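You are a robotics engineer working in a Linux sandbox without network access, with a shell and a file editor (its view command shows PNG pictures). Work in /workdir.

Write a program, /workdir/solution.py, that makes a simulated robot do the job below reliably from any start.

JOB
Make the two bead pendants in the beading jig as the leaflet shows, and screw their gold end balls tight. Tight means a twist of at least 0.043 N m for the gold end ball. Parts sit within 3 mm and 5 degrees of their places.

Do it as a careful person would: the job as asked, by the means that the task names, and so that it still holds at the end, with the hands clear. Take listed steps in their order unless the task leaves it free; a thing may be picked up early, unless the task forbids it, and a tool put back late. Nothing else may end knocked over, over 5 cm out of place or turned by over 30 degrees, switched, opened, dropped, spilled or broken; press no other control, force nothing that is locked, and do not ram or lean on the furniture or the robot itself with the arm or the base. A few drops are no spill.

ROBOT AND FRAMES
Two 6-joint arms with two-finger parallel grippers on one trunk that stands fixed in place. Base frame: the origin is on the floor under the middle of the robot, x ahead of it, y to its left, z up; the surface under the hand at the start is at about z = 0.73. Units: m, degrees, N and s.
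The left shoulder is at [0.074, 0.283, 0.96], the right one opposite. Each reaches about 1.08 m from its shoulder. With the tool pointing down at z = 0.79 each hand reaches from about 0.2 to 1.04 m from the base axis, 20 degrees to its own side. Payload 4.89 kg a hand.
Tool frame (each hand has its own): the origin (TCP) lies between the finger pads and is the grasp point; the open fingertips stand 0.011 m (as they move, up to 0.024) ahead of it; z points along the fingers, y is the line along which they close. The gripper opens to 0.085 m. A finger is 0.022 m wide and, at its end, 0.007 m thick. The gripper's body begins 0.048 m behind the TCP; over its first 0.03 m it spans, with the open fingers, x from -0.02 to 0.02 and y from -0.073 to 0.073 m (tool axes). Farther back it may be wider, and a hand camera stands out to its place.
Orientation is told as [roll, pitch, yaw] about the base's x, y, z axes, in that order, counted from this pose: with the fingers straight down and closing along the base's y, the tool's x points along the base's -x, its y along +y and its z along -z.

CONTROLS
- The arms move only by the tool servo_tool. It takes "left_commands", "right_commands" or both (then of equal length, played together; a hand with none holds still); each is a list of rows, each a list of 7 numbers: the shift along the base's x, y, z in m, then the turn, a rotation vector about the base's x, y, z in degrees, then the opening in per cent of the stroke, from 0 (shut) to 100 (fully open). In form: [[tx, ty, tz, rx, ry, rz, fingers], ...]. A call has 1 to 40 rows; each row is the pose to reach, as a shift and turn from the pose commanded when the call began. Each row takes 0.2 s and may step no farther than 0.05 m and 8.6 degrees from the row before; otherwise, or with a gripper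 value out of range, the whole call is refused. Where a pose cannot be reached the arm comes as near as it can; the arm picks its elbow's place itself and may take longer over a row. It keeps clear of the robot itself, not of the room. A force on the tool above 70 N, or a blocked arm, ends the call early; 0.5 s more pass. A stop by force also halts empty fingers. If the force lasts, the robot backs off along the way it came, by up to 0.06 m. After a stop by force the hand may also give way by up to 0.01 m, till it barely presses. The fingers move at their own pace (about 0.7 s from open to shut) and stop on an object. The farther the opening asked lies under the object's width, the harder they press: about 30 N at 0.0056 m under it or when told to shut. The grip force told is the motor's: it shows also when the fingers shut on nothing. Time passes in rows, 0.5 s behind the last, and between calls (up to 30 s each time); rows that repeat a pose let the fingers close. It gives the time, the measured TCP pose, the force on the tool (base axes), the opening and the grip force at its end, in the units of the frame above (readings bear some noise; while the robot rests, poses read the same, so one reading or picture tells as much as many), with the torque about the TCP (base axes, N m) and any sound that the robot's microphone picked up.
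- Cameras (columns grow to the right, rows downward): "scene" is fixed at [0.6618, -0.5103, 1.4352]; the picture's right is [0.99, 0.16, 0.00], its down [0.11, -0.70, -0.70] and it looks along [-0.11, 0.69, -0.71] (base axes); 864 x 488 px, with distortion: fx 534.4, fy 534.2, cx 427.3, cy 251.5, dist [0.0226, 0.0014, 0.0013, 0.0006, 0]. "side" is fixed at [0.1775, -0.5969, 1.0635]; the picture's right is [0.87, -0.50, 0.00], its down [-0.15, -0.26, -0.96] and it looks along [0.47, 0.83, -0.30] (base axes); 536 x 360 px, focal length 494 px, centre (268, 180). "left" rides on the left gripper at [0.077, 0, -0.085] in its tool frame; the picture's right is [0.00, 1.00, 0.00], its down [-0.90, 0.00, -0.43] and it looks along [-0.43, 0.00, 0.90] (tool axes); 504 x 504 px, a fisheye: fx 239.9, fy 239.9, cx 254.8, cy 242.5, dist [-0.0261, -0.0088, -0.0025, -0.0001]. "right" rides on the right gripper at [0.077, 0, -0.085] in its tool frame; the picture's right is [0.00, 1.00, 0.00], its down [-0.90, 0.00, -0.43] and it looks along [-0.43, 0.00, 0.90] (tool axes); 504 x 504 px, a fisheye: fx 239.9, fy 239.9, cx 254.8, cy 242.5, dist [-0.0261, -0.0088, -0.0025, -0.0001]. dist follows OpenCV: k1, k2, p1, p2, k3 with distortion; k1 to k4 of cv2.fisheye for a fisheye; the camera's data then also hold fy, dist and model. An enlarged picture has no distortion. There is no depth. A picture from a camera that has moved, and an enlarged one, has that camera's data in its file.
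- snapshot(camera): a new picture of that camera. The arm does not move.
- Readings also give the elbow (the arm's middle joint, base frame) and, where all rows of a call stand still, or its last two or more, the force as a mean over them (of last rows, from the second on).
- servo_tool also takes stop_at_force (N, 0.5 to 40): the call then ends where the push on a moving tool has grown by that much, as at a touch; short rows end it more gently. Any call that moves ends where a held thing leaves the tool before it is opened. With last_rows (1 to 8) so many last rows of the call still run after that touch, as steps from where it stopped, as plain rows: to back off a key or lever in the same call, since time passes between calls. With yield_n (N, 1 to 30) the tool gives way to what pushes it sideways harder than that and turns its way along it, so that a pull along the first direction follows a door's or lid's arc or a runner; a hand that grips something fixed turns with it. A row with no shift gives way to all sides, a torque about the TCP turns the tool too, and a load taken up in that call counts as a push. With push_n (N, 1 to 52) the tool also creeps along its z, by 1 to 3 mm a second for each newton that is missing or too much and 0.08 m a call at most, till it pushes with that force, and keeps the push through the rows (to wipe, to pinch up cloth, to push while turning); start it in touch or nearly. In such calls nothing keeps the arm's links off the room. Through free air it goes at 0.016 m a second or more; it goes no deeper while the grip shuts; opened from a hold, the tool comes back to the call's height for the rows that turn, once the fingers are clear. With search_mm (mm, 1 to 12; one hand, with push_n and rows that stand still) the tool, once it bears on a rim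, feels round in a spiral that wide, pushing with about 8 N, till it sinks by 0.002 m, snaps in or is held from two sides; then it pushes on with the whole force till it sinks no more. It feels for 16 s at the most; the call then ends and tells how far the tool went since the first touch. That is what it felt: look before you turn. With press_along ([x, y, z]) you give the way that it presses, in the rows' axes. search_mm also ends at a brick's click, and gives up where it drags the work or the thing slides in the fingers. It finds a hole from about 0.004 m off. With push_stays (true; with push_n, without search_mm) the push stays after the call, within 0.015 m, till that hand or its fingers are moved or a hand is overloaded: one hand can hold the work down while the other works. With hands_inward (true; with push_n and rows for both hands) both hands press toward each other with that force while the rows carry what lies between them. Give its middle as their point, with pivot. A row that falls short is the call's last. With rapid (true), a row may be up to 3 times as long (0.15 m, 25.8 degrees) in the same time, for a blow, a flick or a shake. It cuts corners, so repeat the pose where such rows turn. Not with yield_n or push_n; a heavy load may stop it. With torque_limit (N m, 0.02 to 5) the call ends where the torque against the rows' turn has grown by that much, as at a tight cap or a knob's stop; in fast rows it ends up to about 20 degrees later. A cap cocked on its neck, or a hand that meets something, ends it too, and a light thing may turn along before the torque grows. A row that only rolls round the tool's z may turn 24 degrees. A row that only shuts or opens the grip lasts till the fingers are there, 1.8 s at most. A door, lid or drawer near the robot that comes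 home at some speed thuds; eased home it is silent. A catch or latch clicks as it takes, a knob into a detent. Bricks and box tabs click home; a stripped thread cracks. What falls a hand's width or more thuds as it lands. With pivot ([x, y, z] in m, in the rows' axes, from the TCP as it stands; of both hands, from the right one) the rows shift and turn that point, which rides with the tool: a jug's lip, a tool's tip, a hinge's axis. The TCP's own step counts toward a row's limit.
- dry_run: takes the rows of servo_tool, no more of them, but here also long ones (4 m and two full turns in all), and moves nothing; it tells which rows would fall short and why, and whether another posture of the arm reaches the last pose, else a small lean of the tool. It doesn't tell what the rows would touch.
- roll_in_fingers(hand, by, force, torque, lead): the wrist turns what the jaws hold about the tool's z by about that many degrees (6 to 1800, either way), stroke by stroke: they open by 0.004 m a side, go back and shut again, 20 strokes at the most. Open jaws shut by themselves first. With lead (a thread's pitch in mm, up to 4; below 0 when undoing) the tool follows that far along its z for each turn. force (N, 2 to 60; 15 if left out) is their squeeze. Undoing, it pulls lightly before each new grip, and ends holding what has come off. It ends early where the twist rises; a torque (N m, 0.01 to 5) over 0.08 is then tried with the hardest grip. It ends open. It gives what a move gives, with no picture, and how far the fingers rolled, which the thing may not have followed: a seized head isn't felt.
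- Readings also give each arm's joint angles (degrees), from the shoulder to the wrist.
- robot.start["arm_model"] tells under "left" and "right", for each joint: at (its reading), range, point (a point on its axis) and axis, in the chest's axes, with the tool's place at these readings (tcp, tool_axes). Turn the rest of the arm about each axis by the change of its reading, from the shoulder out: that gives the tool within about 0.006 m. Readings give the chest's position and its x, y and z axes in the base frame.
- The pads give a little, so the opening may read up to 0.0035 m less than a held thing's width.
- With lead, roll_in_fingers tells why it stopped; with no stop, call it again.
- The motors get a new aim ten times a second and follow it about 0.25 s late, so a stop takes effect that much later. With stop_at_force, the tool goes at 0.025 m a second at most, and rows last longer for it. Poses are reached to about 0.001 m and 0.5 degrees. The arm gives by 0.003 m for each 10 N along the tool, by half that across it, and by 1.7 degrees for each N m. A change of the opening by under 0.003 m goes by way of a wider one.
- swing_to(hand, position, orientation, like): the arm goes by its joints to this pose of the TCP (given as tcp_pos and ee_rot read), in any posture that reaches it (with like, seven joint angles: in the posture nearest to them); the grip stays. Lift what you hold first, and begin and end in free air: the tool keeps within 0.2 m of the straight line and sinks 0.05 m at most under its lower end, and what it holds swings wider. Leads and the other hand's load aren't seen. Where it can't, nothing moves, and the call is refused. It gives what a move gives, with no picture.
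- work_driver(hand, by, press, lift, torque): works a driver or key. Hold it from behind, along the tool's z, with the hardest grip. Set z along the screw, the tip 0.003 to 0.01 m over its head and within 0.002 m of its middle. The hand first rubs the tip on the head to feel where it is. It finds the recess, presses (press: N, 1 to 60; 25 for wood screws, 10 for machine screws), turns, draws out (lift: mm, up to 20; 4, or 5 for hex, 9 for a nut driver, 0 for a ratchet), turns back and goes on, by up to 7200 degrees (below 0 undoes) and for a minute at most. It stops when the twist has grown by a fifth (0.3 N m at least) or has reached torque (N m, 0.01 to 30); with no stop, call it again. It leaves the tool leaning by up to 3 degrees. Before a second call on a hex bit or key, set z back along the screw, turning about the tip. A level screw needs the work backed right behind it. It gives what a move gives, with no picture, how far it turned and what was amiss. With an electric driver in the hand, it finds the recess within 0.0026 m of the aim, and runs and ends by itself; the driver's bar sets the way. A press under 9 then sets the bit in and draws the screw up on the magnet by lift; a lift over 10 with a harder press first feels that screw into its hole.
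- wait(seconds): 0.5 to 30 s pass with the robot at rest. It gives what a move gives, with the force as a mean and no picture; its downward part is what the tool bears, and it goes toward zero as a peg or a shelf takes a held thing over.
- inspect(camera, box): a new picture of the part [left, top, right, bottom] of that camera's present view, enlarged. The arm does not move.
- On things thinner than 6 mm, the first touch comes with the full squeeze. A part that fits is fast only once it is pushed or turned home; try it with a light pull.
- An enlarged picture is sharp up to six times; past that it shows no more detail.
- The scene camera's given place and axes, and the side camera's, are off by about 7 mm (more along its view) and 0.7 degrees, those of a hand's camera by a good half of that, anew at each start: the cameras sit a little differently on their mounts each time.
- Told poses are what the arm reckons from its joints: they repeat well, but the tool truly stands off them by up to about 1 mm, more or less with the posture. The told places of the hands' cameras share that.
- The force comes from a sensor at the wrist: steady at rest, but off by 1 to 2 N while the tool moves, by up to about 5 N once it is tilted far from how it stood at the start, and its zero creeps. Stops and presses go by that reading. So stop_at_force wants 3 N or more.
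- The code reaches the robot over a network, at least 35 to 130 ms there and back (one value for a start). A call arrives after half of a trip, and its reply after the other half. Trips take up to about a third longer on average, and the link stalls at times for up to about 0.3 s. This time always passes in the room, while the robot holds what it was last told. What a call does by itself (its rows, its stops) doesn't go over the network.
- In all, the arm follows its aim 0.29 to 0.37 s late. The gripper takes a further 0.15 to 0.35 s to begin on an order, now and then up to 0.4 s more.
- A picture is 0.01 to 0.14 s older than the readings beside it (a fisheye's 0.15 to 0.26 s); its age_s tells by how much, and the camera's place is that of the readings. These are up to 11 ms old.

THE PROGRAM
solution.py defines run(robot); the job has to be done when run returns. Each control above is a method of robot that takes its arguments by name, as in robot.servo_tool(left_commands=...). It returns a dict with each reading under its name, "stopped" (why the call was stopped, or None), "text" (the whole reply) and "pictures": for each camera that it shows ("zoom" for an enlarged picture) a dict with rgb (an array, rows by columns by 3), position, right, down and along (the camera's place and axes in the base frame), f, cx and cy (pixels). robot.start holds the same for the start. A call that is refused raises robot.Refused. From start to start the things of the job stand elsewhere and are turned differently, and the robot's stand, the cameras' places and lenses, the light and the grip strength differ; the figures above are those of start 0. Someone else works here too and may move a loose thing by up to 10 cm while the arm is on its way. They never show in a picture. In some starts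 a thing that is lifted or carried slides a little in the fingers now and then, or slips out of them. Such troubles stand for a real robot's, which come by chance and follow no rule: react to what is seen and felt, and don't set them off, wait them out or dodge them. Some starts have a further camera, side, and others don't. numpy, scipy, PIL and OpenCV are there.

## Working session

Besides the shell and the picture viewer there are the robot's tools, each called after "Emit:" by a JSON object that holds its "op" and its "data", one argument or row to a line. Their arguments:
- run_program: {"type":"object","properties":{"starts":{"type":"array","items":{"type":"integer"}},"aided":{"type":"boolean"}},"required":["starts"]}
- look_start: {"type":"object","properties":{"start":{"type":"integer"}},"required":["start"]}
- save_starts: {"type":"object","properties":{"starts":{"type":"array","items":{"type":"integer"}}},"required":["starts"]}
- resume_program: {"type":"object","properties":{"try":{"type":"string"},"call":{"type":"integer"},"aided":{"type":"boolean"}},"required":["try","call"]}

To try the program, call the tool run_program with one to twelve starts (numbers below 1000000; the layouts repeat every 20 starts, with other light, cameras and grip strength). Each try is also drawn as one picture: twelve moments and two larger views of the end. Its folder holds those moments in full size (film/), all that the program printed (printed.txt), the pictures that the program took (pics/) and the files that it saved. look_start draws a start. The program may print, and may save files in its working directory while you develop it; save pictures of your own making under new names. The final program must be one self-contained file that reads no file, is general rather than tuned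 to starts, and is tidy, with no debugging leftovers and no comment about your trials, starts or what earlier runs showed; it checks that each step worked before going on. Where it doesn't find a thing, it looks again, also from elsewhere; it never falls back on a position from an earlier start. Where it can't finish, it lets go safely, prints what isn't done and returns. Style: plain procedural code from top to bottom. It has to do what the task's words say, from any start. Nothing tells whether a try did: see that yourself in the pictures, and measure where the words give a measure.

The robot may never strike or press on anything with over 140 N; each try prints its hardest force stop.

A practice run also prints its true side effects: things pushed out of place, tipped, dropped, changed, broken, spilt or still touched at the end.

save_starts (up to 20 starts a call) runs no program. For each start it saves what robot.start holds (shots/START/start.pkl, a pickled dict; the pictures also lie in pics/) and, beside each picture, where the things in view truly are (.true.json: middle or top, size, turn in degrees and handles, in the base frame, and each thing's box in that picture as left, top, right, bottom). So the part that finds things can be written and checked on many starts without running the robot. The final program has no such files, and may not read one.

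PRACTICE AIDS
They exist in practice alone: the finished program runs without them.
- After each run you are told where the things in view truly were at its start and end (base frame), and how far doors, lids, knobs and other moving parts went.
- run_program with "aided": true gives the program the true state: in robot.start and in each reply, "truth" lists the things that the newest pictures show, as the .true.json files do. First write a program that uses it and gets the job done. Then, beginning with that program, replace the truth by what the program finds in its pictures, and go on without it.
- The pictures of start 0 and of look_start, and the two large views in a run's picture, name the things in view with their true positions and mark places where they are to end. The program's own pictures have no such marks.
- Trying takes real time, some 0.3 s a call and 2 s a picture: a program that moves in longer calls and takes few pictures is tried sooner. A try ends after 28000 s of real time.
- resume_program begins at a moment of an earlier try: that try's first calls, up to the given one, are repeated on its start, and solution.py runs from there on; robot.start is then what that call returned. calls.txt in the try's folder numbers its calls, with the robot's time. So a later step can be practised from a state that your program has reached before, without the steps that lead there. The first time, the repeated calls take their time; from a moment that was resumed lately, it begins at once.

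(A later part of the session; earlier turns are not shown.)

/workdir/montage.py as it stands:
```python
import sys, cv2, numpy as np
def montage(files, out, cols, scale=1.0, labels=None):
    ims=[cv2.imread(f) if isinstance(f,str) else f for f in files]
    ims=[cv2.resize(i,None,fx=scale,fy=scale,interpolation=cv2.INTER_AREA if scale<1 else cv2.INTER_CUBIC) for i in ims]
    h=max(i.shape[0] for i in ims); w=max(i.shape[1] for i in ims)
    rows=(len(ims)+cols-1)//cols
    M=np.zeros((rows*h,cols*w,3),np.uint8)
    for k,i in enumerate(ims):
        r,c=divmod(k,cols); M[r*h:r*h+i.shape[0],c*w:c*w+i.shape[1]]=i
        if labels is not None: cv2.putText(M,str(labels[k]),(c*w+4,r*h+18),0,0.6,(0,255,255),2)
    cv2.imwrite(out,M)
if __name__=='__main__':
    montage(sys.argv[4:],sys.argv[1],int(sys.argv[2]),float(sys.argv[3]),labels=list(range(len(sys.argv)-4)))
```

```bash
cd /workdir && ls && wc -l src/* && cat build.sh devwrap.py lib.py && cat src/a_head.py src/b_arm.py
```

```text
__pycache__
build.sh
devlib.py
devrun.py
devwrap.py
ev1.py
ev2.py
ev3.py
exp.py
exp2.py
fit1.py
lib.py
montage.py
pics
runs
shots
sl.py
solution.py
src
start0
t.py
tmp
   67 src/a_head.py
  100 src/b_arm.py
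   85 src/c_cam.py
  106 src/d_jig.py
  146 src/e_bead.py
   58 src/f_bar.py
  102 src/g_look.py
   96 src/h_pick.py
  153 src/i_place.py
   27 src/z_run.py
  940 total
#!/bin/bash
# dev build: library + given main + logging wrapper
cd /workdir; cat src/[a-y]_*.py ${1:-src/z_run.py} devwrap.py > solution.py; python3 -m py_compile solution.py; date


# ---- development only
import pickle as _pk, builtins as _bi, traceback as _tb, time as _time
np.set_printoptions(precision=4, suppress=True, linewidth=200)
_LOG = []
_T = [0.0]
def print(*a, **k):
    with open('log.txt', 'a') as f: _bi.print('[%d %.0f]' % (len(_LOG), _T[0]), *a, **k, file=f)
def dbg(tag, **k):
    _LOG[-1].setdefault('dbg', []).append((tag, k))
class _Wrap:
    def __init__(s, r): s.truth = []; s._r = r; s.start = r.start; s.Refused = r.Refused
    def __getattr__(s, name):
        def call(**kw):
            r = getattr(s._r, name)(**kw)
            _T[0] = r.get('time_s', _T[0])
            if r.get('truth') is not None: s.truth = r['truth']
            _LOG.append(dict(name=name, kw=kw, reading=dict(reading), mount={h: m.copy() for h, m in mount.items()},
                             reply={k: v for k, v in r.items() if k != 'pictures'},
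                             cams={c: {k: v for k, v in p.items() if k != 'rgb'} for c, p in r.get('pictures', {}).items()}))
            odd = [x for x in r.get('text', '').split('\n') if x and not x.startswith(('left', 'right', 'chest', 'time_s', 'head')) and name in ('servo_tool', 'wait')]
            if odd:
                h = 'left' if 'left_commands' in kw else 'right'
                print('   *', h, r.get(h + '_tcp_pos'), r.get(h + '_finger_gap'), r.get(h + '_contact_force'), ' | '.join(x[:110] for x in odd))
            return r
        return call
_run = run
def run(robot):
    try: _run(_Wrap(robot))
    except Exception: print(_tb.format_exc()); _bi.print(_tb.format_exc()[-600:])
    finally: _pk.dump(_LOG, open('calls.pkl', 'wb'))
def true_in_hand(robot, hand):
    T = getattr(robot, 'truth', None)
    if not T: return ''
    T = [t for t in T if t['name'][-4:] in ('bead', 'ball', ' bar')]
    if not T: return ''
    t = min(T, key=lambda t: np.linalg.norm(t['centre'] - in_room(hand, np.array([0, 0, 0.02]))))
    return 'TRUE %s %s tilt %s yaw %s' % (t['name'][:6], np.round(in_tool(hand, np.array(t['centre'])) * 1000, 1), t.get('tilt'), t.get('yaw'))
import glob,json,pickle,os
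for _f in sorted(glob.glob('/workdir/src/[a-y]_*.py')): exec(compile(open(_f).read(),_f,'exec'))
np.set_printoptions(precision=4,suppress=True,linewidth=170)
from montage import montage
def truth(s):
    th={}
    for f in glob.glob(f'/workdir/shots/{s%20}/pics/*.true.json'):
        for t in json.load(open(f))['things']: th[(t['name'],tuple(t['centre']))]=t
    return list(th.values())
def calls(run):
    return pickle.load(open(f'/workdir/runs/{run}/calls.pkl','rb'))
def pic(run,L,i,fix=True):
    c=L[i]; name=list(c['cams'])[0]
    files=sorted([f for f in glob.glob(f'/workdir/runs/{run}/pics/*.png') if not os.path.basename(f).startswith('000_')],key=lambda f:int(os.path.basename(f).split('_')[0]))
    k=sum(len(x['cams']) for x in L[:i])
    assert files[k].endswith(name+'.png'),(files[k],name)
    p=dict(c['cams'][name],rgb=cv2.imread(files[k])[...,::-1].copy())
    h=c['kw']['camera']
    return corrected(p,c['mount'][h]) if fix and h in HANDS else p
def tagged(pattern,tag):
    for d in sorted(glob.glob('/workdir/runs/'+pattern)):
        run=os.path.basename(d)
        if not os.path.exists(d+'/calls.pkl'): continue
        L=calls(run)
        for i,c in enumerate(L):
            for t,k in c.get('dbg',[]):
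                if t==tag: yield run,i,pic(run,L,i),k,c
def bgr(p): return p['rgb'][...,::-1].copy()
"""Make the two bead pendants in the beading jig and screw their gold end balls tight."""
import cv2
import numpy as np
from scipy.ndimage import gaussian_filter1d, map_coordinates, maximum_filter
from scipy.optimize import least_squares
from scipy.spatial.transform import Rotation

# ---------------------------------------------------------------- the parts (m)

TABLE = 0.73
JIG_TOP = TABLE + 0.030
JIG_SIZE = (0.032, 0.116)        # the white top: across, along
JIG_BASE = (0.062, 0.152)
SLOT = 0.036                     # from the jig's middle to each slot
BLOCK_TOP = TABLE + 0.023
BLOCK_SIZE = (0.044, 0.096)
BLOCK_HOLE = 0.024               # from the findings block's middle to each hole
EYE = 0.015                      # a pendant bar from below: eye, flange, rod
FLANGE = 0.003
FLANGE_RADIUS = 0.008
ROD = 0.072
ROD_TOP = JIG_TOP + FLANGE + ROD
LEAD = 0.0007                    # the end ball's thread
TIGHT = 0.08                     # N m: the 0.043 asked for, and room for the wrist sensor's noise

# kind -> radius, height, rounding of the flank, radius of the hole, range of hue in degrees
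BEADS = {"silver": (0.0068, 0.010, 0.30, 0.0025, None),
         "black": (0.0071, 0.013, 0.25, 0.00265, None),
         "cream": (0.0105, 0.018, 0.55, 0.00225, None),
         "teal": (0.0077, 0.014, 0.35, 0.0024, (145, 200)),
         "blue": (0.0088, 0.018, 0.45, 0.00245, (205, 252)),
         "orange": (0.0093, 0.016, 0.50, 0.0025, (12, 60)),
         "red": (0.0111, 0.019, 0.48, 0.0025, (-20, 14)),
         "gold": (0.0067, 0.014, 0.40, 0.0020, (22, 62)),
         "green": (0.0092, 0.016, 0.62, 0.0020, (75, 145)),
         "purple": (0.0077, 0.014, 0.27, 0.0024, (252, 320))}

# the leaflet's steps in order: (pendant as seen from the jig's red stripe, part)
STEPS = [("left", "bar"), ("right", "bar"),
         ("left", "silver"), ("right", "black"), ("left", "teal"), ("right", "orange"),
         ("left", "cream"), ("right", "red"), ("left", "teal"), ("right", "blue"), ("left", "silver"),
         ("left", "gold"), ("right", "gold")]

# ---------------------------------------------------------------- the robot

HANDS = ("left", "right")
SHOULDER = {"left": np.array([0.06, 0.42]), "right": np.array([0.06, -0.42])}
PARK = {"left": (0.42, 0.40), "right": (0.40, -0.45)}
REACH = 0.85
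FINGERS_DOWN = np.diag([-1.0, 1.0, -1.0])
UP = np.array([0.0, 0.0, 1.0])
STROKE = 0.0852
TIP = 0.024                      # the nearly shut fingertips stand this far ahead of the TCP
BEAD_GRIP = TABLE + TIP + 0.002  # heights of the TCP
BAR_GRIP = BLOCK_TOP + 0.060
TRAVEL = ROD_TOP + TIP + 0.022
BAR_TRAVEL = ROD_TOP + 0.09
SURVEY = TABLE + 0.23

reading = {}                     # the newest readings
aim = {}                         # hand -> commanded [position, (roll, pitch, yaw), opening]
lens = {}                        # hand -> the hand camera's data in the tool frame
mount = {}                       # hand -> correction of the camera's told pose (turn, shift)
jig = {}                         # hand -> the jig's (x, y, yaw) as that hand sees it
block = []                       # the findings block's x, y, yaw
loose = []                       # the parts seen on the table and in the block
pendant = {}                     # side -> the parts in place


# ---------------------------------------------------------------- moving

def note(reply):
    reading.update({k: v for k, v in reply.items() if k.startswith(HANDS)})
    return reply


def tcp(hand):
    return np.array(reading[hand + "_tcp_pos"], float)


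def gap(hand):
    return reading[hand + "_finger_gap"]


def turn_of(angles):
    return Rotation.from_euler("xyz", angles, degrees=True)


def tool_axes(angles):
    return turn_of(angles).as_matrix() @ FINGERS_DOWN


def play(robot, hand, poses, **options):
    """Run poses (position, angles, opening in m) as one call; tell why it stopped, if it did."""
    place, angles, _ = aim[hand]
    back = turn_of(angles).inv()
    rows = [[*(p - place), *(turn_of(a) * back).as_rotvec(degrees=True), np.clip(100 * g / STROKE, 0, 100)]
            for p, a, g in poses]
    stopped = note(robot.servo_tool(**{hand + "_commands": np.array(rows).tolist()}, **options))["stopped"]
    path = np.array([np.r_[p, a] for p, a, _ in [aim[hand]] + poses])
    end = path[-1]
    if stopped:                  # the commanded pose stays on the path, as far along as the tool got
        path = np.concatenate([np.linspace(a, b, 100) for a, b in zip(path, path[1:])])
        turned = (turn_of(path[:, 3:]).inv() * turn_of(reading[hand + "_ee_rot"])).magnitude()
        end = path[np.hypot(np.linalg.norm(path[:, :3] - tcp(hand), axis=1), 0.05 * turned).argmin()]
    aim[hand] = [end[:3], end[3:], poses[-1][2]]
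    return stopped


def move(robot, hand, *places, angles=None, opening=None, step=0.04, turn_step=8.0, rest=0, **options):
    """Go through the places in straight lines; the tool turns on the longest of them."""
    place, was, width = aim[hand]
    places = [np.asarray(p, float) for p in places] or [place]
    angles = was if angles is None else np.asarray(angles, float)
    width = width if opening is None else opening
    legs = list(zip([place] + places[:-1], places))
    turning = int(np.argmax([np.linalg.norm((b - a)[:2]) for a, b in legs]))
    poses = []
    for i, (a, b) in enumerate(legs):
        first, last = (was if i <= turning else angles), (was if i < turning else angles)
        n = int(max(1, np.ceil(np.linalg.norm(b - a) / step), np.ceil(np.linalg.norm(last - first) / turn_step)))
        poses += [(a + (b - a) * k / n, first + (last - first) * k / n, width) for k in range(1, n + 1)]
    poses += poses[-1:] * rest
    while poses:
        n = min(len(poses), 40)
        while np.abs(poses[n - 1][1] - aim[hand][1]).max() > 330:
            n -= 1
        stopped = play(robot, hand, poses[:n], **options)
        if stopped:
            return stopped
        poses = poses[n:]
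    return None


def go(robot, hand, place, angles=(0, 0, 0), opening=None, over=TRAVEL):
    """Go to a place in free air, above the pendants, and come to rest there."""
    over = max(over, min(aim[hand][0][2], place[2]))
    way = [at_height(aim[hand][0], over)] * int(aim[hand][0][2] < over) + [at_height(place, max(over, place[2]))]
    stopped = move(robot, hand, *way, *[place] * int(place[2] < over), angles=angles, opening=opening, rest=2)
    if not stopped:              # keep the reckoning of the commanded pose in step with the readings
        off = tcp(hand) - aim[hand][0]
        turned = (reading[hand + "_ee_rot"] - aim[hand][1] + 180) % 360 - 180
        share = 1.0 if np.linalg.norm(off) > 0.002 or np.abs(turned).max() > 1 else 0.25
        aim[hand][:2] = aim[hand][0] + share * off, aim[hand][1] + share * turned
    return stopped


def lower(robot, hand, place, step=0.005, force=5):
    """Go to the place gently; tell whether the tool met something on the way."""
    return bool(move(robot, hand, place, step=step, stop_at_force=force))


def grip(robot, hand, opening):
    move(robot, hand, opening=opening)


def in_tool(hand, point):
    return (point - tcp(hand)) @ tool_axes(reading[hand + "_ee_rot"])


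def in_room(hand, point):
    return tcp(hand) + tool_axes(reading[hand + "_ee_rot"]) @ point


def within_reach(hand, xy):
    out = np.asarray(xy[:2]) - SHOULDER[hand]
    return SHOULDER[hand] + out * min(1.0, REACH / np.linalg.norm(out))
```

```bash
cd /workdir && cat src/c_cam.py src/d_jig.py src/e_bead.py
```

```text
# ---------------------------------------------------------------- cameras

def axes_of(picture):
    return np.c_[picture["right"], picture["down"], picture["along"]]


def corrected(picture, correction):
    """The picture with its camera's pose put right by a turn and a shift in the camera's axes."""
    axes = axes_of(picture)
    right, down, along = (axes @ Rotation.from_rotvec(correction[:3]).as_matrix()).T
    return dict(picture, position=picture["position"] + axes @ correction[3:6], right=right, down=down, along=along)


def project(picture, points):
    points = np.asarray(points, float)
    x, y, z = np.moveaxis((points - picture["position"]) @ axes_of(picture), -1, 0)
    if picture.get("model") == "fisheye":
        off = np.hypot(x, y) + 1e-12
        t = np.arctan2(off, z)
        bent = t * np.polyval([*picture["dist"][::-1], 1.0], t * t) / off
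        return np.stack([picture["cx"] - 0.5 + picture["f"] * bent * x,
                         picture["cy"] - 0.5 + picture["fy"] * bent * y], -1)
    z = np.maximum(z, 1e-6)
    return np.stack([picture["cx"] + picture["f"] * x / z, picture["cy"] + picture["f"] * y / z], -1)


def on_plane(picture, pixel, height):
    """Where the ray through a pixel of an enlarged picture meets the level plane at that height."""
    ray = axes_of(picture) @ [(pixel[0] - picture["cx"]) / picture["f"], (pixel[1] - picture["cy"]) / picture["f"], 1]
    return picture["position"] + ray * (height - picture["position"][2]) / ray[2]


def hand_camera(hand):
    """The hand camera's data as the tool stands now."""
    axes = tool_axes(reading[hand + "_ee_rot"])
    told = dict(lens[hand], position=tcp(hand) + axes @ lens[hand]["position"],
                **{k: axes @ lens[hand][k] for k in ("right", "down", "along")})
    return corrected(told, mount[hand])


def snapshot(robot, hand):
    return corrected(robot.snapshot(camera=hand)["pictures"][hand], mount[hand])


def enlarge(robot, hand, point, radius):
    """An enlarged picture of what lies within the radius of the point."""
    camera = hand_camera(hand)
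    half = max(30, camera["f"] * np.arctan(radius / np.linalg.norm(point - camera["position"])))
    u, v = np.clip(project(camera, point), half, np.array(camera["rgb"].shape[1::-1]) - half)
    box = [int(round(b)) for b in (u - half, v - half, u + half, v + half)]
    return corrected(robot.inspect(camera=hand, box=box)["pictures"]["zoom"], mount[hand])


def flat(yaw):
    c, s = np.cos(np.radians(yaw)), np.sin(np.radians(yaw))
    return np.array([[c, -s], [s, c]])


def at_height(xy, height):
    xy = np.asarray(xy, float)[..., :2]
    return np.concatenate([xy, np.full(xy.shape[:-1] + (1,), height)], -1)


def grid(corner, size, cell):
    """Level points: rows run along x, columns along y."""
    return np.stack(np.meshgrid(*[c + np.arange(0, s, cell) for c, s in zip(corner, size)], indexing="ij"), -1)


def sample(picture, points):
    """The colours at a grid of points, and which of them the picture shows."""
    uv = project(picture, points).astype(np.float32)
    rows, columns = picture["rgb"].shape[:2]
    seen = (uv[..., 0] > 0) & (uv[..., 0] < columns - 1) & (uv[..., 1] > 0) & (uv[..., 1] < rows - 1)
    if picture.get("model") == "fisheye":
        seen &= np.hypot(uv[..., 0] - picture["cx"], uv[..., 1] - picture["cy"]) < 0.47 * columns
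    colours = cv2.remap(picture["rgb"], uv[..., 0], uv[..., 1], cv2.INTER_LINEAR, borderMode=cv2.BORDER_REPLICATE)
    return colours.astype(np.float32), seen


def ways(n):
    """n directions, evenly spread round a circle."""
    t = np.arange(n) * 2 * np.pi / n
    return np.c_[np.cos(t), np.sin(t)]


# ---------------------------------------------------------------- the jig

def spot_jig(picture):
    """The best match of the jig's white top with its two slots: (score, x, y, yaw)."""
    cell = 0.002
    points = grid((0.25, -0.45), (0.8, 1.1), cell)
    colours, seen = sample(picture, at_height(points, JIG_TOP))
    ahead = (at_height(points, JIG_TOP) - picture["position"]) @ axes_of(picture)
    seen &= ahead[..., 1] < 0.3 * ahead[..., 2]          # the gripper fills the picture below that
    seen = cv2.erode(seen.astype(np.uint8), np.ones((13, 51), np.uint8))
    blue = colours[..., 2]
    best = (0.0, 0.0, 0.0, 0.0)
    for yaw in range(-60, 61, 4):
        u, v = np.abs(np.moveaxis(grid((-0.07, -0.07), (0.141, 0.141), cell) @ flat(yaw), -1, 0))
        outside = np.maximum(u - JIG_SIZE[0] / 2, v - JIG_SIZE[1] / 2)
        slots = (u < 0.0025) & (np.abs(v - SLOT) < 0.007)
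        pattern = cv2.GaussianBlur(((outside < 0) & ~slots).astype(np.float32), (0, 0), 0.8)
        near = (outside < 0.009).astype(np.float32)
        pattern = (pattern - pattern[near > 0].mean()) * near
        mean = cv2.filter2D(blue, -1, near / near.sum())
        spread = np.sqrt(np.maximum(cv2.filter2D(blue * blue, -1, near) - near.sum() * mean ** 2, 100 * near.sum()))
        score = cv2.filter2D(blue, -1, pattern) / (spread * np.linalg.norm(pattern)) * seen
        i = np.unravel_index(score.argmax(), score.shape)
        best = max(best, (float(score[i]), *points[i], float(yaw)))
    return best


def jig_rim(pose):
    """Points on the rim of the jig's top and the outward direction at each."""
    t = np.linspace(-0.42, 0.42, 14)[:, None]
    points, outward = [], []
    for side in np.array([[1, 0], [-1, 0], [0, 1], [0, -1]]):
        points.append((side / 2 + t * side[::-1]) * JIG_SIZE)
        outward.append(side + 0 * t)
    axes = flat(pose[2]).T
    return at_height(np.vstack(points) @ axes + pose[:2], JIG_TOP), at_height(np.vstack(outward) @ axes, 0)


def rim_edges(picture, pose, reach):
    """The steps from white to darker within reach (m) of the jig's rim: pixels and their normals."""
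    points, outward = jig_rim(pose)
    uv = project(picture, points)
    along = project(picture, points + 1e-4 * np.cross(outward, UP)) - uv
    along /= np.linalg.norm(along, axis=1, keepdims=True)
    normal = along[:, ::-1] * [1, -1]
    normal *= np.sign(np.sum((project(picture, points + 1e-4 * outward) - uv) * normal, 1, keepdims=True))
    span = reach * picture["f"] / np.linalg.norm(points.mean(0) - picture["position"])
    s = np.arange(-span - 1, span + 1, 0.25)
    white = picture["rgb"][..., 1:].mean(2)
    line = uv[:, None] + normal[:, None] * s[:, None]
    profile = sum(map_coordinates(white, np.moveaxis(line + k * along[:, None], -1, 0)[::-1], order=1, mode="nearest")
                  for k in (-1, 0, 1))
    fall = -gaussian_filter1d(profile, 4, axis=1, order=1)
    return uv + normal * s[fall.argmax(1), None], normal


def fit_jig(pictures, pose):
    """Fit the jig's pose and the camera's mount to pictures with told camera poses.

    Gives both and the median misfit in pixels."""
    poses = [np.array(spot_jig(p)[1:]) for p in pictures]
    x = np.r_[np.zeros(6), pose]
    for reach in (0.005, 0.003, 0.0012, 0.0008):
        edges = [rim_edges(corrected(p, x[:6]), j, reach) for p, j in zip(pictures, poses)]

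        def misfit(x):
            rim = jig_rim(x[6:])[0]
            return np.concatenate([np.sum((project(corrected(p, x[:6]), rim) - uv) * normal, 1)
                                   for p, (uv, normal) in zip(pictures, edges)] + [x[:3] / 0.012, x[3:6] / 0.012])

        fit = least_squares(misfit, x, loss="soft_l1", f_scale=0.4, x_scale=[1e-3] * 8 + [0.1])
        x, poses = fit.x, [fit.x[6:]] * len(pictures)
    return x[6:], x[:6], float(np.median(np.abs(fit.fun)))


def calibrate(robot, hand):
    """Find the jig, then measure it and the mount of this hand's camera from several sides."""
    mount[hand] = np.zeros(6)
    places = [j[:2] for j in jig.values()] + [(0.64, 0.12), (0.60, -0.02), (0.60, 0.26), (0.50, 0.10), (0.72, 0.05)]
    for place in places:
        go(robot, hand, at_height(within_reach(hand, place), SURVEY + 0.02), opening=STROKE)
        score, *pose = spot_jig(snapshot(robot, hand))
        if score < 0.7:
            continue
        pictures = []
        for dx, dy, rise, yaw in [(0.02, 0, 0.20, 0), (0, -0.02, 0.125, -70), (-0.01, -0.045, 0.125, 0),
                                  (-0.01, 0.045, 0.125, 0), (0, 0.02, 0.125, 70)]:
            go(robot, hand, at_height(within_reach(hand, np.add(pose[:2], [dx, dy])), JIG_TOP + rise), (0, 0, yaw))
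            pictures.append(enlarge(robot, hand, at_height(pose, JIG_TOP), 0.08))
        pose, correction, misfit = fit_jig(pictures, pose)
        print("calibrate", hand, score, pose, np.degrees(correction[:3]), correction[3:] * 1000, misfit)  # dev
        if misfit < 0.9:
            jig[hand], mount[hand] = pose, correction
            return
    raise RuntimeError("the beading jig was not found")


def slot_of(hand, side):
    return jig[hand][:2] + flat(jig[hand][2]) @ [0, SLOT if side == "left" else -SLOT]


def outside(pose, size, xy):
    """How far a place lies outside a rectangle."""
    return np.linalg.norm(np.maximum(np.abs((np.asarray(xy[:2]) - pose[:2]) @ flat(pose[2])) - np.divide(size, 2), 0))


# ---------------------------------------------------------------- finding beads

def patch(offset, radius):
    """A filter that takes the mean over a disc, set off from the middle (in cells)."""
    n = int(radius + np.abs(offset).max())
    rows, columns = np.mgrid[-n:n + 1, -n:n + 1]
    disc = (np.hypot(rows - offset[0], columns - offset[1]) <= radius).astype(np.float32)
    return disc / disc.sum()


def in_view(picture, points):
    """Which points a wide hand picture shows clear of the gripper, and not too much from the side."""
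    rays = points - picture["position"]
    rays /= np.linalg.norm(rays, axis=-1, keepdims=True)
    _, down, along = np.moveaxis(rays @ axes_of(picture), -1, 0)
    return (down < 0.13) & (along > 0.62) & (rays[..., 2] < -0.72)


def spots(picture):
    """Small things that stand out from the table in a wide picture: (strength, x, y), strongest first."""
    cell = 0.0015
    points = at_height(grid(picture["position"][:2] - 0.39, (0.78, 0.78), cell), TABLE + 0.008)
    logs = np.clip(80 * np.log(sample(picture, points)[0] / 12 + 1), 0, 255).astype(np.uint8)
    odd = (logs.astype(np.float32) - cv2.medianBlur(logs, 31)) / 80
    grey = odd.mean(2)
    tint = np.linalg.norm(odd - grey[..., None], axis=2)
    grain = np.abs(grey - cv2.GaussianBlur(grey, (0, 0), 1.5))
    odd = np.minimum(0.7 * np.abs(grey) + 3 * tint + 3 * grain, 0.8)
    around = np.sort([cv2.filter2D(odd, -1, patch(0.021 / cell * way, 0.005 / cell)) for way in ways(12)], axis=0)
    score = cv2.filter2D(odd, -1, patch((0, 0), 0.007 / cell)) - around[-5:-1].mean(0)
    peaks = (score == maximum_filter(score, 15)) & (score > 0.06) & in_view(picture, points)
    return sorted(((float(s), *p[:2]) for s, p in zip(score[peaks], points[peaks])), reverse=True)


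def edge_view(picture, point, radius):
    """The enlarged picture redrawn as if aimed at the point, with its edges in sixteen directions."""
    along = point - picture["position"]
    distance = np.linalg.norm(along)
    down = np.cross(along, picture["right"]) / np.linalg.norm(np.cross(along, picture["right"]))
    pixel = max(0.0002, distance / 1100, radius / 240)
    half = int(radius / pixel)
    view = dict(position=picture["position"], right=np.cross(down, along / distance), down=down, along=along / distance,
                f=distance / pixel, cx=half, cy=half, pixel=pixel)
    rows, columns = np.mgrid[-half:half + 1, -half:half + 1] * pixel
    points = point + rows[..., None] * view["down"] + columns[..., None] * view["right"]
    smooth = cv2.GaussianBlur(picture["rgb"].astype(np.float32), (0, 0), 0.35 * picture["f"] / view["f"] + 0.2)
    view["rgb"] = sample(dict(picture, rgb=smooth), points)[0]
    logs = cv2.GaussianBlur(np.log(view["rgb"] + 15), (0, 0), 1.1)
    logs = 2.5 * logs - 1.5 * logs.mean(2, keepdims=True)                  # colour tells more than shade
    down, right = np.gradient(logs, axis=(0, 1))
    view["edges"] = []
    for c, s in ways(32)[:16].astype(np.float32):
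        across = np.linalg.norm(c * right + s * down, axis=2)
        sides = [cv2.warpAffine(across, np.float32([[1, 0, k * c], [0, 1, k * s]]), across.shape) for k in (-3.5, 3.5)]
        ridge = across - 0.5 * (sides[0] + sides[1] + np.linalg.norm(c * down - s * right, axis=2))
        view["edges"].append(np.tanh(np.maximum(cv2.GaussianBlur(ridge, (0, 0), 0.8), 0) / 0.03))
    return view


def look_at(robot, hand, point, radius):
    return edge_view(enlarge(robot, hand, point, radius), point, radius)


def turned_shape(radii, heights, centre, axis):
    """Points on a turned body with these radii at these heights along its axis."""
    side = np.cross(axis, [1.0, 0.0, 0.0] if abs(axis[0]) < 0.9 else [0.0, 1.0, 0.0])
    side /= np.linalg.norm(side)
    round_ = ways(96) @ [side, np.cross(axis, side)]
    return np.concatenate([centre + r * round_ + h * axis for r, h in zip(radii, heights)])


def outline(view, points):
    """The outline of a convex body: for each of 32 directions, the pixel that lies farthest that way."""
    uv = project(view, points)
    return uv[(uv @ ways(32).T).argmax(0)]


def bead_outlines(view, kind, centre, axis):
    """The outline of a bead, and that of its hole's mouth where the camera sees it."""
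    radius, height, rounding, bore, _ = BEADS[kind]
    s = np.sin(np.linspace(-np.pi / 2, np.pi / 2, 11))
    lines = [outline(view, turned_shape(radius * np.sqrt(1 - rounding * s * s), s * height / 2, centre, axis))]
    facing = np.dot(view["position"] - centre, axis) / np.linalg.norm(view["position"] - centre)
    if kind != "gold" and abs(facing) > 0.25:
        lines.append(outline(view, turned_shape([bore], [np.sign(facing) * (height / 2 - 0.0003)], centre, axis)))
    return lines


def best_shift(view, lines, weights, reach):
    """Slide outlines over the edges by up to reach (m): the best score and its shift in pixels."""
    n = int(reach / view["pixel"])
    total = sum(w * cv2.getRectSubPix(view["edges"][i % 16], (2 * n + 1, 2 * n + 1), tuple(uv))
                for line, weight in zip(lines, weights) for i, (uv, w) in enumerate(zip(line, weight)) if w)
    total = cv2.GaussianBlur(total / np.sum(weights[:len(lines)]), (0, 0), 0.6)
    row, column = np.unravel_index(total.argmax(), total.shape)
    return float(total[row, column]), np.array([column - n, row - n], float)


def match_bead(view, kind, centre, reach, axis=UP):
    """Fit a bead of that kind near the centre, at the centre's height: (score, centre)."""
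    for reach in (reach, 0.0016):
        score, shift = best_shift(view, bead_outlines(view, kind, centre, axis), [np.ones(32), np.full(32, 0.7)], reach)
        centre = on_plane(view, project(view, centre) + shift, centre[2])
    return score, centre


def bead_colour(view, kind, centre, axis=UP):
    """Hue and saturation of the fitted bead, its brightness against the ground and that of its hole against it."""
    lines = bead_outlines(view, kind, centre, axis)
    middle = lines[0].mean(0)

    def median_in(line, hole=None):
        mask = cv2.fillPoly(np.zeros(view["rgb"].shape[:2], np.uint8), [np.int32(line)], 1)
        if hole is not None:
            cv2.fillPoly(mask, [np.int32(hole)], 0)
        return np.median(view["rgb"][mask > 0], axis=0) + 1 if mask.any() else np.ones(3)

    body = median_in(middle + 0.85 * (lines[0] - middle), lines[1] if len(lines) > 1 else None)
    ground = median_in(middle + 1.8 * (lines[0] - middle), middle + 1.2 * (lines[0] - middle))
    top = outline(view, turned_shape([0.0018], [BEADS[kind][1] / 2], centre, axis))
    hue, saturation, _ = cv2.cvtColor(np.float32([[body]]), cv2.COLOR_RGB2HSV)[0, 0]
    return hue, saturation, body.max() / ground.max(), median_in(top).max() / body.max()


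def colour_fits(kind, hue, saturation, brightness, hole):
    if kind == "black":
        return brightness < 0.65 and saturation < 0.55
    if kind == "silver":
        return brightness > 0.65 and saturation < 0.6 and hole < 0.8
    if kind == "cream":
        return brightness > 0.8 and saturation < 0.55 and hole < 0.8
    low, high = BEADS[kind][4]
    shut = hole > 0.7 and brightness > 0.6 if kind == "gold" else hole < 0.75
    return (hue - low) % 360 < high - low and saturation > 0.3 and shut


def name_bead(view, xy, reach):
    """The bead that stands near that place in an enlarged picture, or None."""
    found = []
    for kind in BEADS:
        score, centre = match_bead(view, kind, at_height(xy, TABLE + BEADS[kind][1] / 2), reach)
        if score > 0.52 and colour_fits(kind, *bead_colour(view, kind, centre)):
            found.append(dict(kind=kind, centre=centre, axis=UP, score=score))
    return max(found, key=lambda part: part["score"], default=None)
```

```bash
cd /workdir && cat src/f_bar.py src/g_look.py src/h_pick.py
```

```text
# ---------------------------------------------------------------- finding pendant bars

def flange_spots(picture):
    """Colourless discs on wood in a wide picture: (strength, x, y), strongest first."""
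    cell = 0.0015
    points = at_height(grid(picture["position"][:2] - 0.39, (0.78, 0.78), cell), BLOCK_TOP + FLANGE)
    colours = sample(picture, points)[0] + 10
    warmth = np.log(colours[..., 0] / colours[..., 2])
    tint = np.log(colours.max(2) / colours.min(2))
    around = np.sort([cv2.filter2D(warmth, -1, patch(0.014 / cell * way, 0.003 / cell)) for way in ways(12)], axis=0)
    score = around[2] - cv2.filter2D(tint, -1, patch((0, 0), 0.0065 / cell))
    peaks = (score == maximum_filter(score, 15)) & (score > 0.15) & in_view(picture, points)
    return sorted(((float(s), *p[:2]) for s, p in zip(score[peaks], points[peaks])), reverse=True)


def match_flange(view, centre, reach):
    """Fit the upper face of a bar's flange near the centre, at the centre's height: (score, centre)."""
    for reach in (reach, 0.0016):
        lines = [outline(view, turned_shape([FLANGE_RADIUS - 0.0002], [0], centre, UP))]
        score, shift = best_shift(view, lines, [np.ones(32)], reach)
        centre = on_plane(view, project(view, centre) + shift, centre[2])
    return score, centre


def edge_along(view, start, end):
    """How clearly the picture shows an edge from one point to another."""
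    a, b = project(view, [start, end])
    direction = int(round(np.arctan2(b[0] - a[0], a[1] - b[1]) / np.pi * 16)) % 16
    return map_coordinates(view["edges"][direction], np.linspace(a, b, 30).T[::-1], order=1).mean()


def match_block(view, flange):
    """Fit the findings block's top, given a flange over one of its holes: (score, (x, y, yaw))."""
    corners = np.array([[1, 1], [1, -1], [-1, -1], [-1, 1], [1, 1]]) * BLOCK_SIZE / 2
    view = dict(view, edges=[cv2.GaussianBlur(maximum_filter(e, 5), (0, 0), 1.5) for e in view["edges"]])
    best = (0.0, None)
    for yaw in np.arange(-180, 180, 0.5):
        middle = flange[:2] + flat(yaw) @ [0, BLOCK_HOLE]
        rim = at_height(middle + corners @ flat(yaw).T, BLOCK_TOP)
        score = np.mean([edge_along(view, a, b) for a, b in zip(rim, rim[1:])])
        if score > best[0]:
            best = (score, np.r_[middle, (yaw + 90) % 180 - 90])
    return best


def name_bar(robot, hand, xy):
    """The bar that stands in the findings block near that place, or None. Its eye lies along the block."""
    point = at_height(xy, BLOCK_TOP + FLANGE)
    view = look_at(robot, hand, point, 0.085)
    score, centre = match_flange(view, point, 0.012)
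    wood, pose = match_block(view, centre)
    dbg("bar", xy=xy); print("name_bar", xy, score, centre, wood, pose)  # dev
    if score < 0.6 or wood < 0.5:
        return None
    block[:] = pose
    return dict(kind="bar", centre=centre, axis=UP, yaw=pose[2], score=score)


# ---------------------------------------------------------------- looking for parts

def apart(a, b):
    return np.linalg.norm(np.subtract(a[:2], b[:2]))


def remember(part):
    if part:
        loose[:] = [other for other in loose if apart(other["centre"], part["centre"]) > 0.01] + [part]
    return part


def forget(part):
    loose[:] = [other for other in loose if other is not part]


def examine(robot, hand, xy):
    point = at_height(xy, TABLE + 0.008)
    part = name_bead(look_at(robot, hand, point, 0.036), xy, 0.016)
    dbg("bead", xy=xy, part=part)  # dev
    return remember(part)


def look_around(robot, hand, place, bars, depth):
    """From above that place, examine the so many likeliest spots that hold no known part."""
    go(robot, hand, at_height(within_reach(hand, place), SURVEY), opening=STROKE)
    picture = snapshot(robot, hand)
    dbg("survey")  # dev

    def unknown(xy):
        return (outside(jig[hand], JIG_BASE, xy) > 0.004 and abs(xy[1] - jig[hand][1]) < 0.47
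                and all(apart(xy, part["centre"]) > 0.018 for part in loose))

    if bars:
        for _, *xy in [s for s in flange_spots(picture) if unknown(s[1:])][:depth // 2]:
            if sum(part["kind"] == "bar" for part in loose) < bars:
                remember(name_bar(robot, hand, xy))
    for strength, *xy in [s for s in spots(picture) if unknown(s[1:])
                          and not (block and outside(block, BLOCK_SIZE, s[1:]) < 0.004)][:depth]:
        if strength > 2.5 / depth and unknown(xy):
            part = examine(robot, hand, xy)
            if part: print("  spot", round(strength, 2), part["kind"], part["centre"], round(part["score"], 2))  # dev


def take_turn(robot, hand):
    """Make room for this hand, and measure the jig with it if that has not been done."""
    for other in HANDS:
        if other != hand and apart(aim[other][0], PARK[other]) > 0.01:
            go(robot, other, at_height(PARK[other], SURVEY + 0.04), opening=STROKE, over=SURVEY)
    if hand not in jig:
        calibrate(robot, hand)
    return hand


def hand_for(xy):
    reaches = [apart(xy, SHOULDER[hand]) for hand in HANDS]
    return "left" if reaches[0] < max(REACH, reaches[1]) else "right"


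def search(robot, kinds, first=(), least=0):
    """Look over the table, ever more closely and from at least so many places, till all these parts are known."""
    def missing():
        return [k for k in kinds if sum(part["kind"] == k for part in loose) < kinds.count(k)]

    middle = jig["left"][:2]
    rounds = [(list(first), 10),
              (middle + np.array([(0.03, 0.16), (0.03, -0.14), (-0.11, -0.14), (-0.11, 0.16)]), 10),
              (middle + np.array([(-0.04, 0.27), (-0.2, 0.2), (-0.2, -0.05), (-0.2, -0.3), (0.0, -0.3), (0.06, 0.0)]), 24)]
    for places, depth in rounds:
        for place in places:
            if not missing() and least <= 0:
                return
            least -= 1
            hand = take_turn(robot, "left" if place[1] > middle[1] - 0.25 else "right")
            look_around(robot, hand, place, kinds.count("bar") if "bar" in missing() else 0, depth)


def stand_over(robot, kind):
    """Bring a hand above a loose part of that kind and make sure that it is still there: (hand, part)."""
    last = []
    for _ in range(6):
        search(robot, [kind], last)
        part = max((p for p in loose if p["kind"] == kind), key=lambda p: p["score"], default=None)
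        if part is None:
            break
        xy = part["centre"][:2]
        hand = take_turn(robot, hand_for(xy))
        yaw = part["yaw"] if kind == "bar" else free_yaw(hand, part)
        go(robot, hand, at_height(xy, TRAVEL), (0, 0, yaw), opening_for(kind))
        forget(part)
        part = remember(name_bar(robot, hand, xy)) if kind == "bar" else examine(robot, hand, xy)
        if part and part["kind"] == kind:
            return hand, part
        print("NOT THERE", kind, xy, part)  # dev
        last = [xy]
    raise RuntimeError("no %s was found" % called(kind))


def called(kind):
    return {"bar": "pendant bar", "gold": "gold end ball"}.get(kind, kind + " bead")


# ---------------------------------------------------------------- picking up

def opening_for(kind):
    return 0.016 if kind == "bar" else 2 * BEADS[kind][0] + 0.012


def holds(hand, kind):
    width = 0.004 if kind == "bar" else 2 * BEADS[kind][0]
    return max(width - 0.0035, 0.0015) < gap(hand) < width + 0.002


def obstacles(hand, part):
    """What stands around the part, as rows of x, y, radius and top."""
    rows = [(*p["centre"][:2], 0.002, BLOCK_TOP + FLANGE + ROD) if p["kind"] == "bar" else
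            (*p["centre"][:2], BEADS[p["kind"]][0], TABLE + 0.02) for p in loose if p is not part]
    for side, parts in pendant.items():
        rows += [(*slot_of(hand, side), 0.012, ROD_TOP - 0.01)]
        rows += [(*slot_of(hand, side), 0.007, ROD_TOP + 0.009 * ("gold" in parts))]
    for pose, size, top in [(jig[hand], JIG_BASE, TABLE + 0.012), (jig[hand], JIG_SIZE, JIG_TOP),
                            (block, BLOCK_SIZE, BLOCK_TOP)]:
        if len(pose):
            rim = ways(120) / np.abs(ways(120)).max(1, keepdims=True) * size / 2
            rows += [(*xy, 0.0, top) for xy in rim @ flat(pose[2]).T + pose[:2]]
    return np.array(rows)


def clearance(things, place, angles, opening):
    """How far the gripper, with its TCP at the place, stays from the things."""
    boxes = [(0.0, 0.012, opening / 2 + 0.014, -TIP),        # middle x, half x, half y, begins so far behind the TCP
             (0.0, 0.020, opening / 2 + 0.034, 0.014), (0.0, 0.020, 0.070, 0.040),
             (0.070, 0.031, 0.016, 0.084), (-0.044, 0.014, 0.018, 0.080), (0.0, 0.039, 0.039, 0.096)]
    least = 1.0
    for share in np.linspace(0, 1, 8):
        points = np.c_[things[:, :2], TABLE + share * (things[:, 3] - TABLE)]
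        x, y, z = ((points - place) @ tool_axes(angles)).T
        for middle, half_x, half_y, behind in boxes:
            beside = np.hypot(np.maximum(np.abs(x - middle) - half_x, 0), np.maximum(np.abs(y) - half_y, 0))
            least = min(least, np.maximum(beside - things[:, 2], 2 * (z + behind)).min())
    return least


def free_yaw(hand, part):
    """The least turn of the gripper that leaves it room to grasp the bead."""
    things, place = obstacles(hand, part), at_height(part["centre"], BEAD_GRIP)
    return max(range(-100, 101, 10), key=lambda yaw: min(
        clearance(things, place, (0, 0, yaw), opening_for(part["kind"])), 0.008) - abs(yaw) * 2e-5)


def pick_up(robot, kind):
    """Grasp a part of that kind and lift it: (hand, where it sits in the tool, where it stood), or None."""
    hand, part = stand_over(robot, kind)
    if kind == "bar":
        place = at_height(part["centre"], BAR_GRIP)
        go(robot, hand, at_height(place, BAR_GRIP + 0.045), (0, 0, part["yaw"]), over=BAR_GRIP + 0.045)
    else:
        place = at_height(part["centre"], BEAD_GRIP)
        print("  yaw", aim[hand][1][2], "room", clearance(obstacles(hand, part), place, aim[hand][1], aim[hand][2]))  # dev
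        blocked = lower(robot, hand, at_height(place, BEAD_GRIP + 0.04))
        seen = examine(robot, hand, place)
        if blocked or not seen or seen["kind"] != kind:
            print("LOW LOOK FAILED", blocked, seen)  # dev
            forget(part)
            return None
        print("  low look", (seen["centre"] - part["centre"]) * 1000, seen["score"])  # dev
        part, place = seen, at_height(seen["centre"], BEAD_GRIP)
        move(robot, hand, at_height(place, BEAD_GRIP + 0.025))
    if lower(robot, hand, place) and tcp(hand)[2] > place[2] + 0.002:
        print("BLOCKED", tcp(hand))  # dev
        return None
    grip(robot, hand, 0)
    forget(part)
    if not holds(hand, kind):
        print("EMPTY", gap(hand))  # dev
        grip(robot, hand, opening_for(kind))
        return None
    seat = in_tool(hand, part["centre"]) * [1, 0, 1]
    look_in_hand(robot, hand, kind, seat)  # dev
    move(robot, hand, aim[hand][0] + 0.02 * UP, step=0.008)
    return hand, seat, part


def look_in_hand(robot, hand, kind, seat):
    """Where the held part is now, in the tool frame, and its lean about the closing line; None if it isn't seen."""
    point = in_room(hand, seat)
    view = look_at(robot, hand, point, 0.022)
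    if kind == "bar":
        score, centre, lean = *match_flange(view, point, 0.008), 0
    else:
        line = tool_axes(reading[hand + "_ee_rot"])[:, 1]
        fits = [(*match_bead(view, kind, point, 0.006, Rotation.from_rotvec(lean * line, degrees=True).apply(UP)), lean)
                for lean in range(-40, 41, 5)]
        score, centre, lean = max(fits, key=lambda fit: fit[0] - 0.002 * abs(fit[2]))
    dbg("held", kind=kind, seat=seat); print("  in hand", kind, round(score, 2), (in_tool(hand, centre) - seat) * 1000, lean, "seat", seat * 1000, "gap", gap(hand), true_in_hand(robot, hand))  # dev
    return (in_tool(hand, centre), lean) if score > 0.35 else None
```

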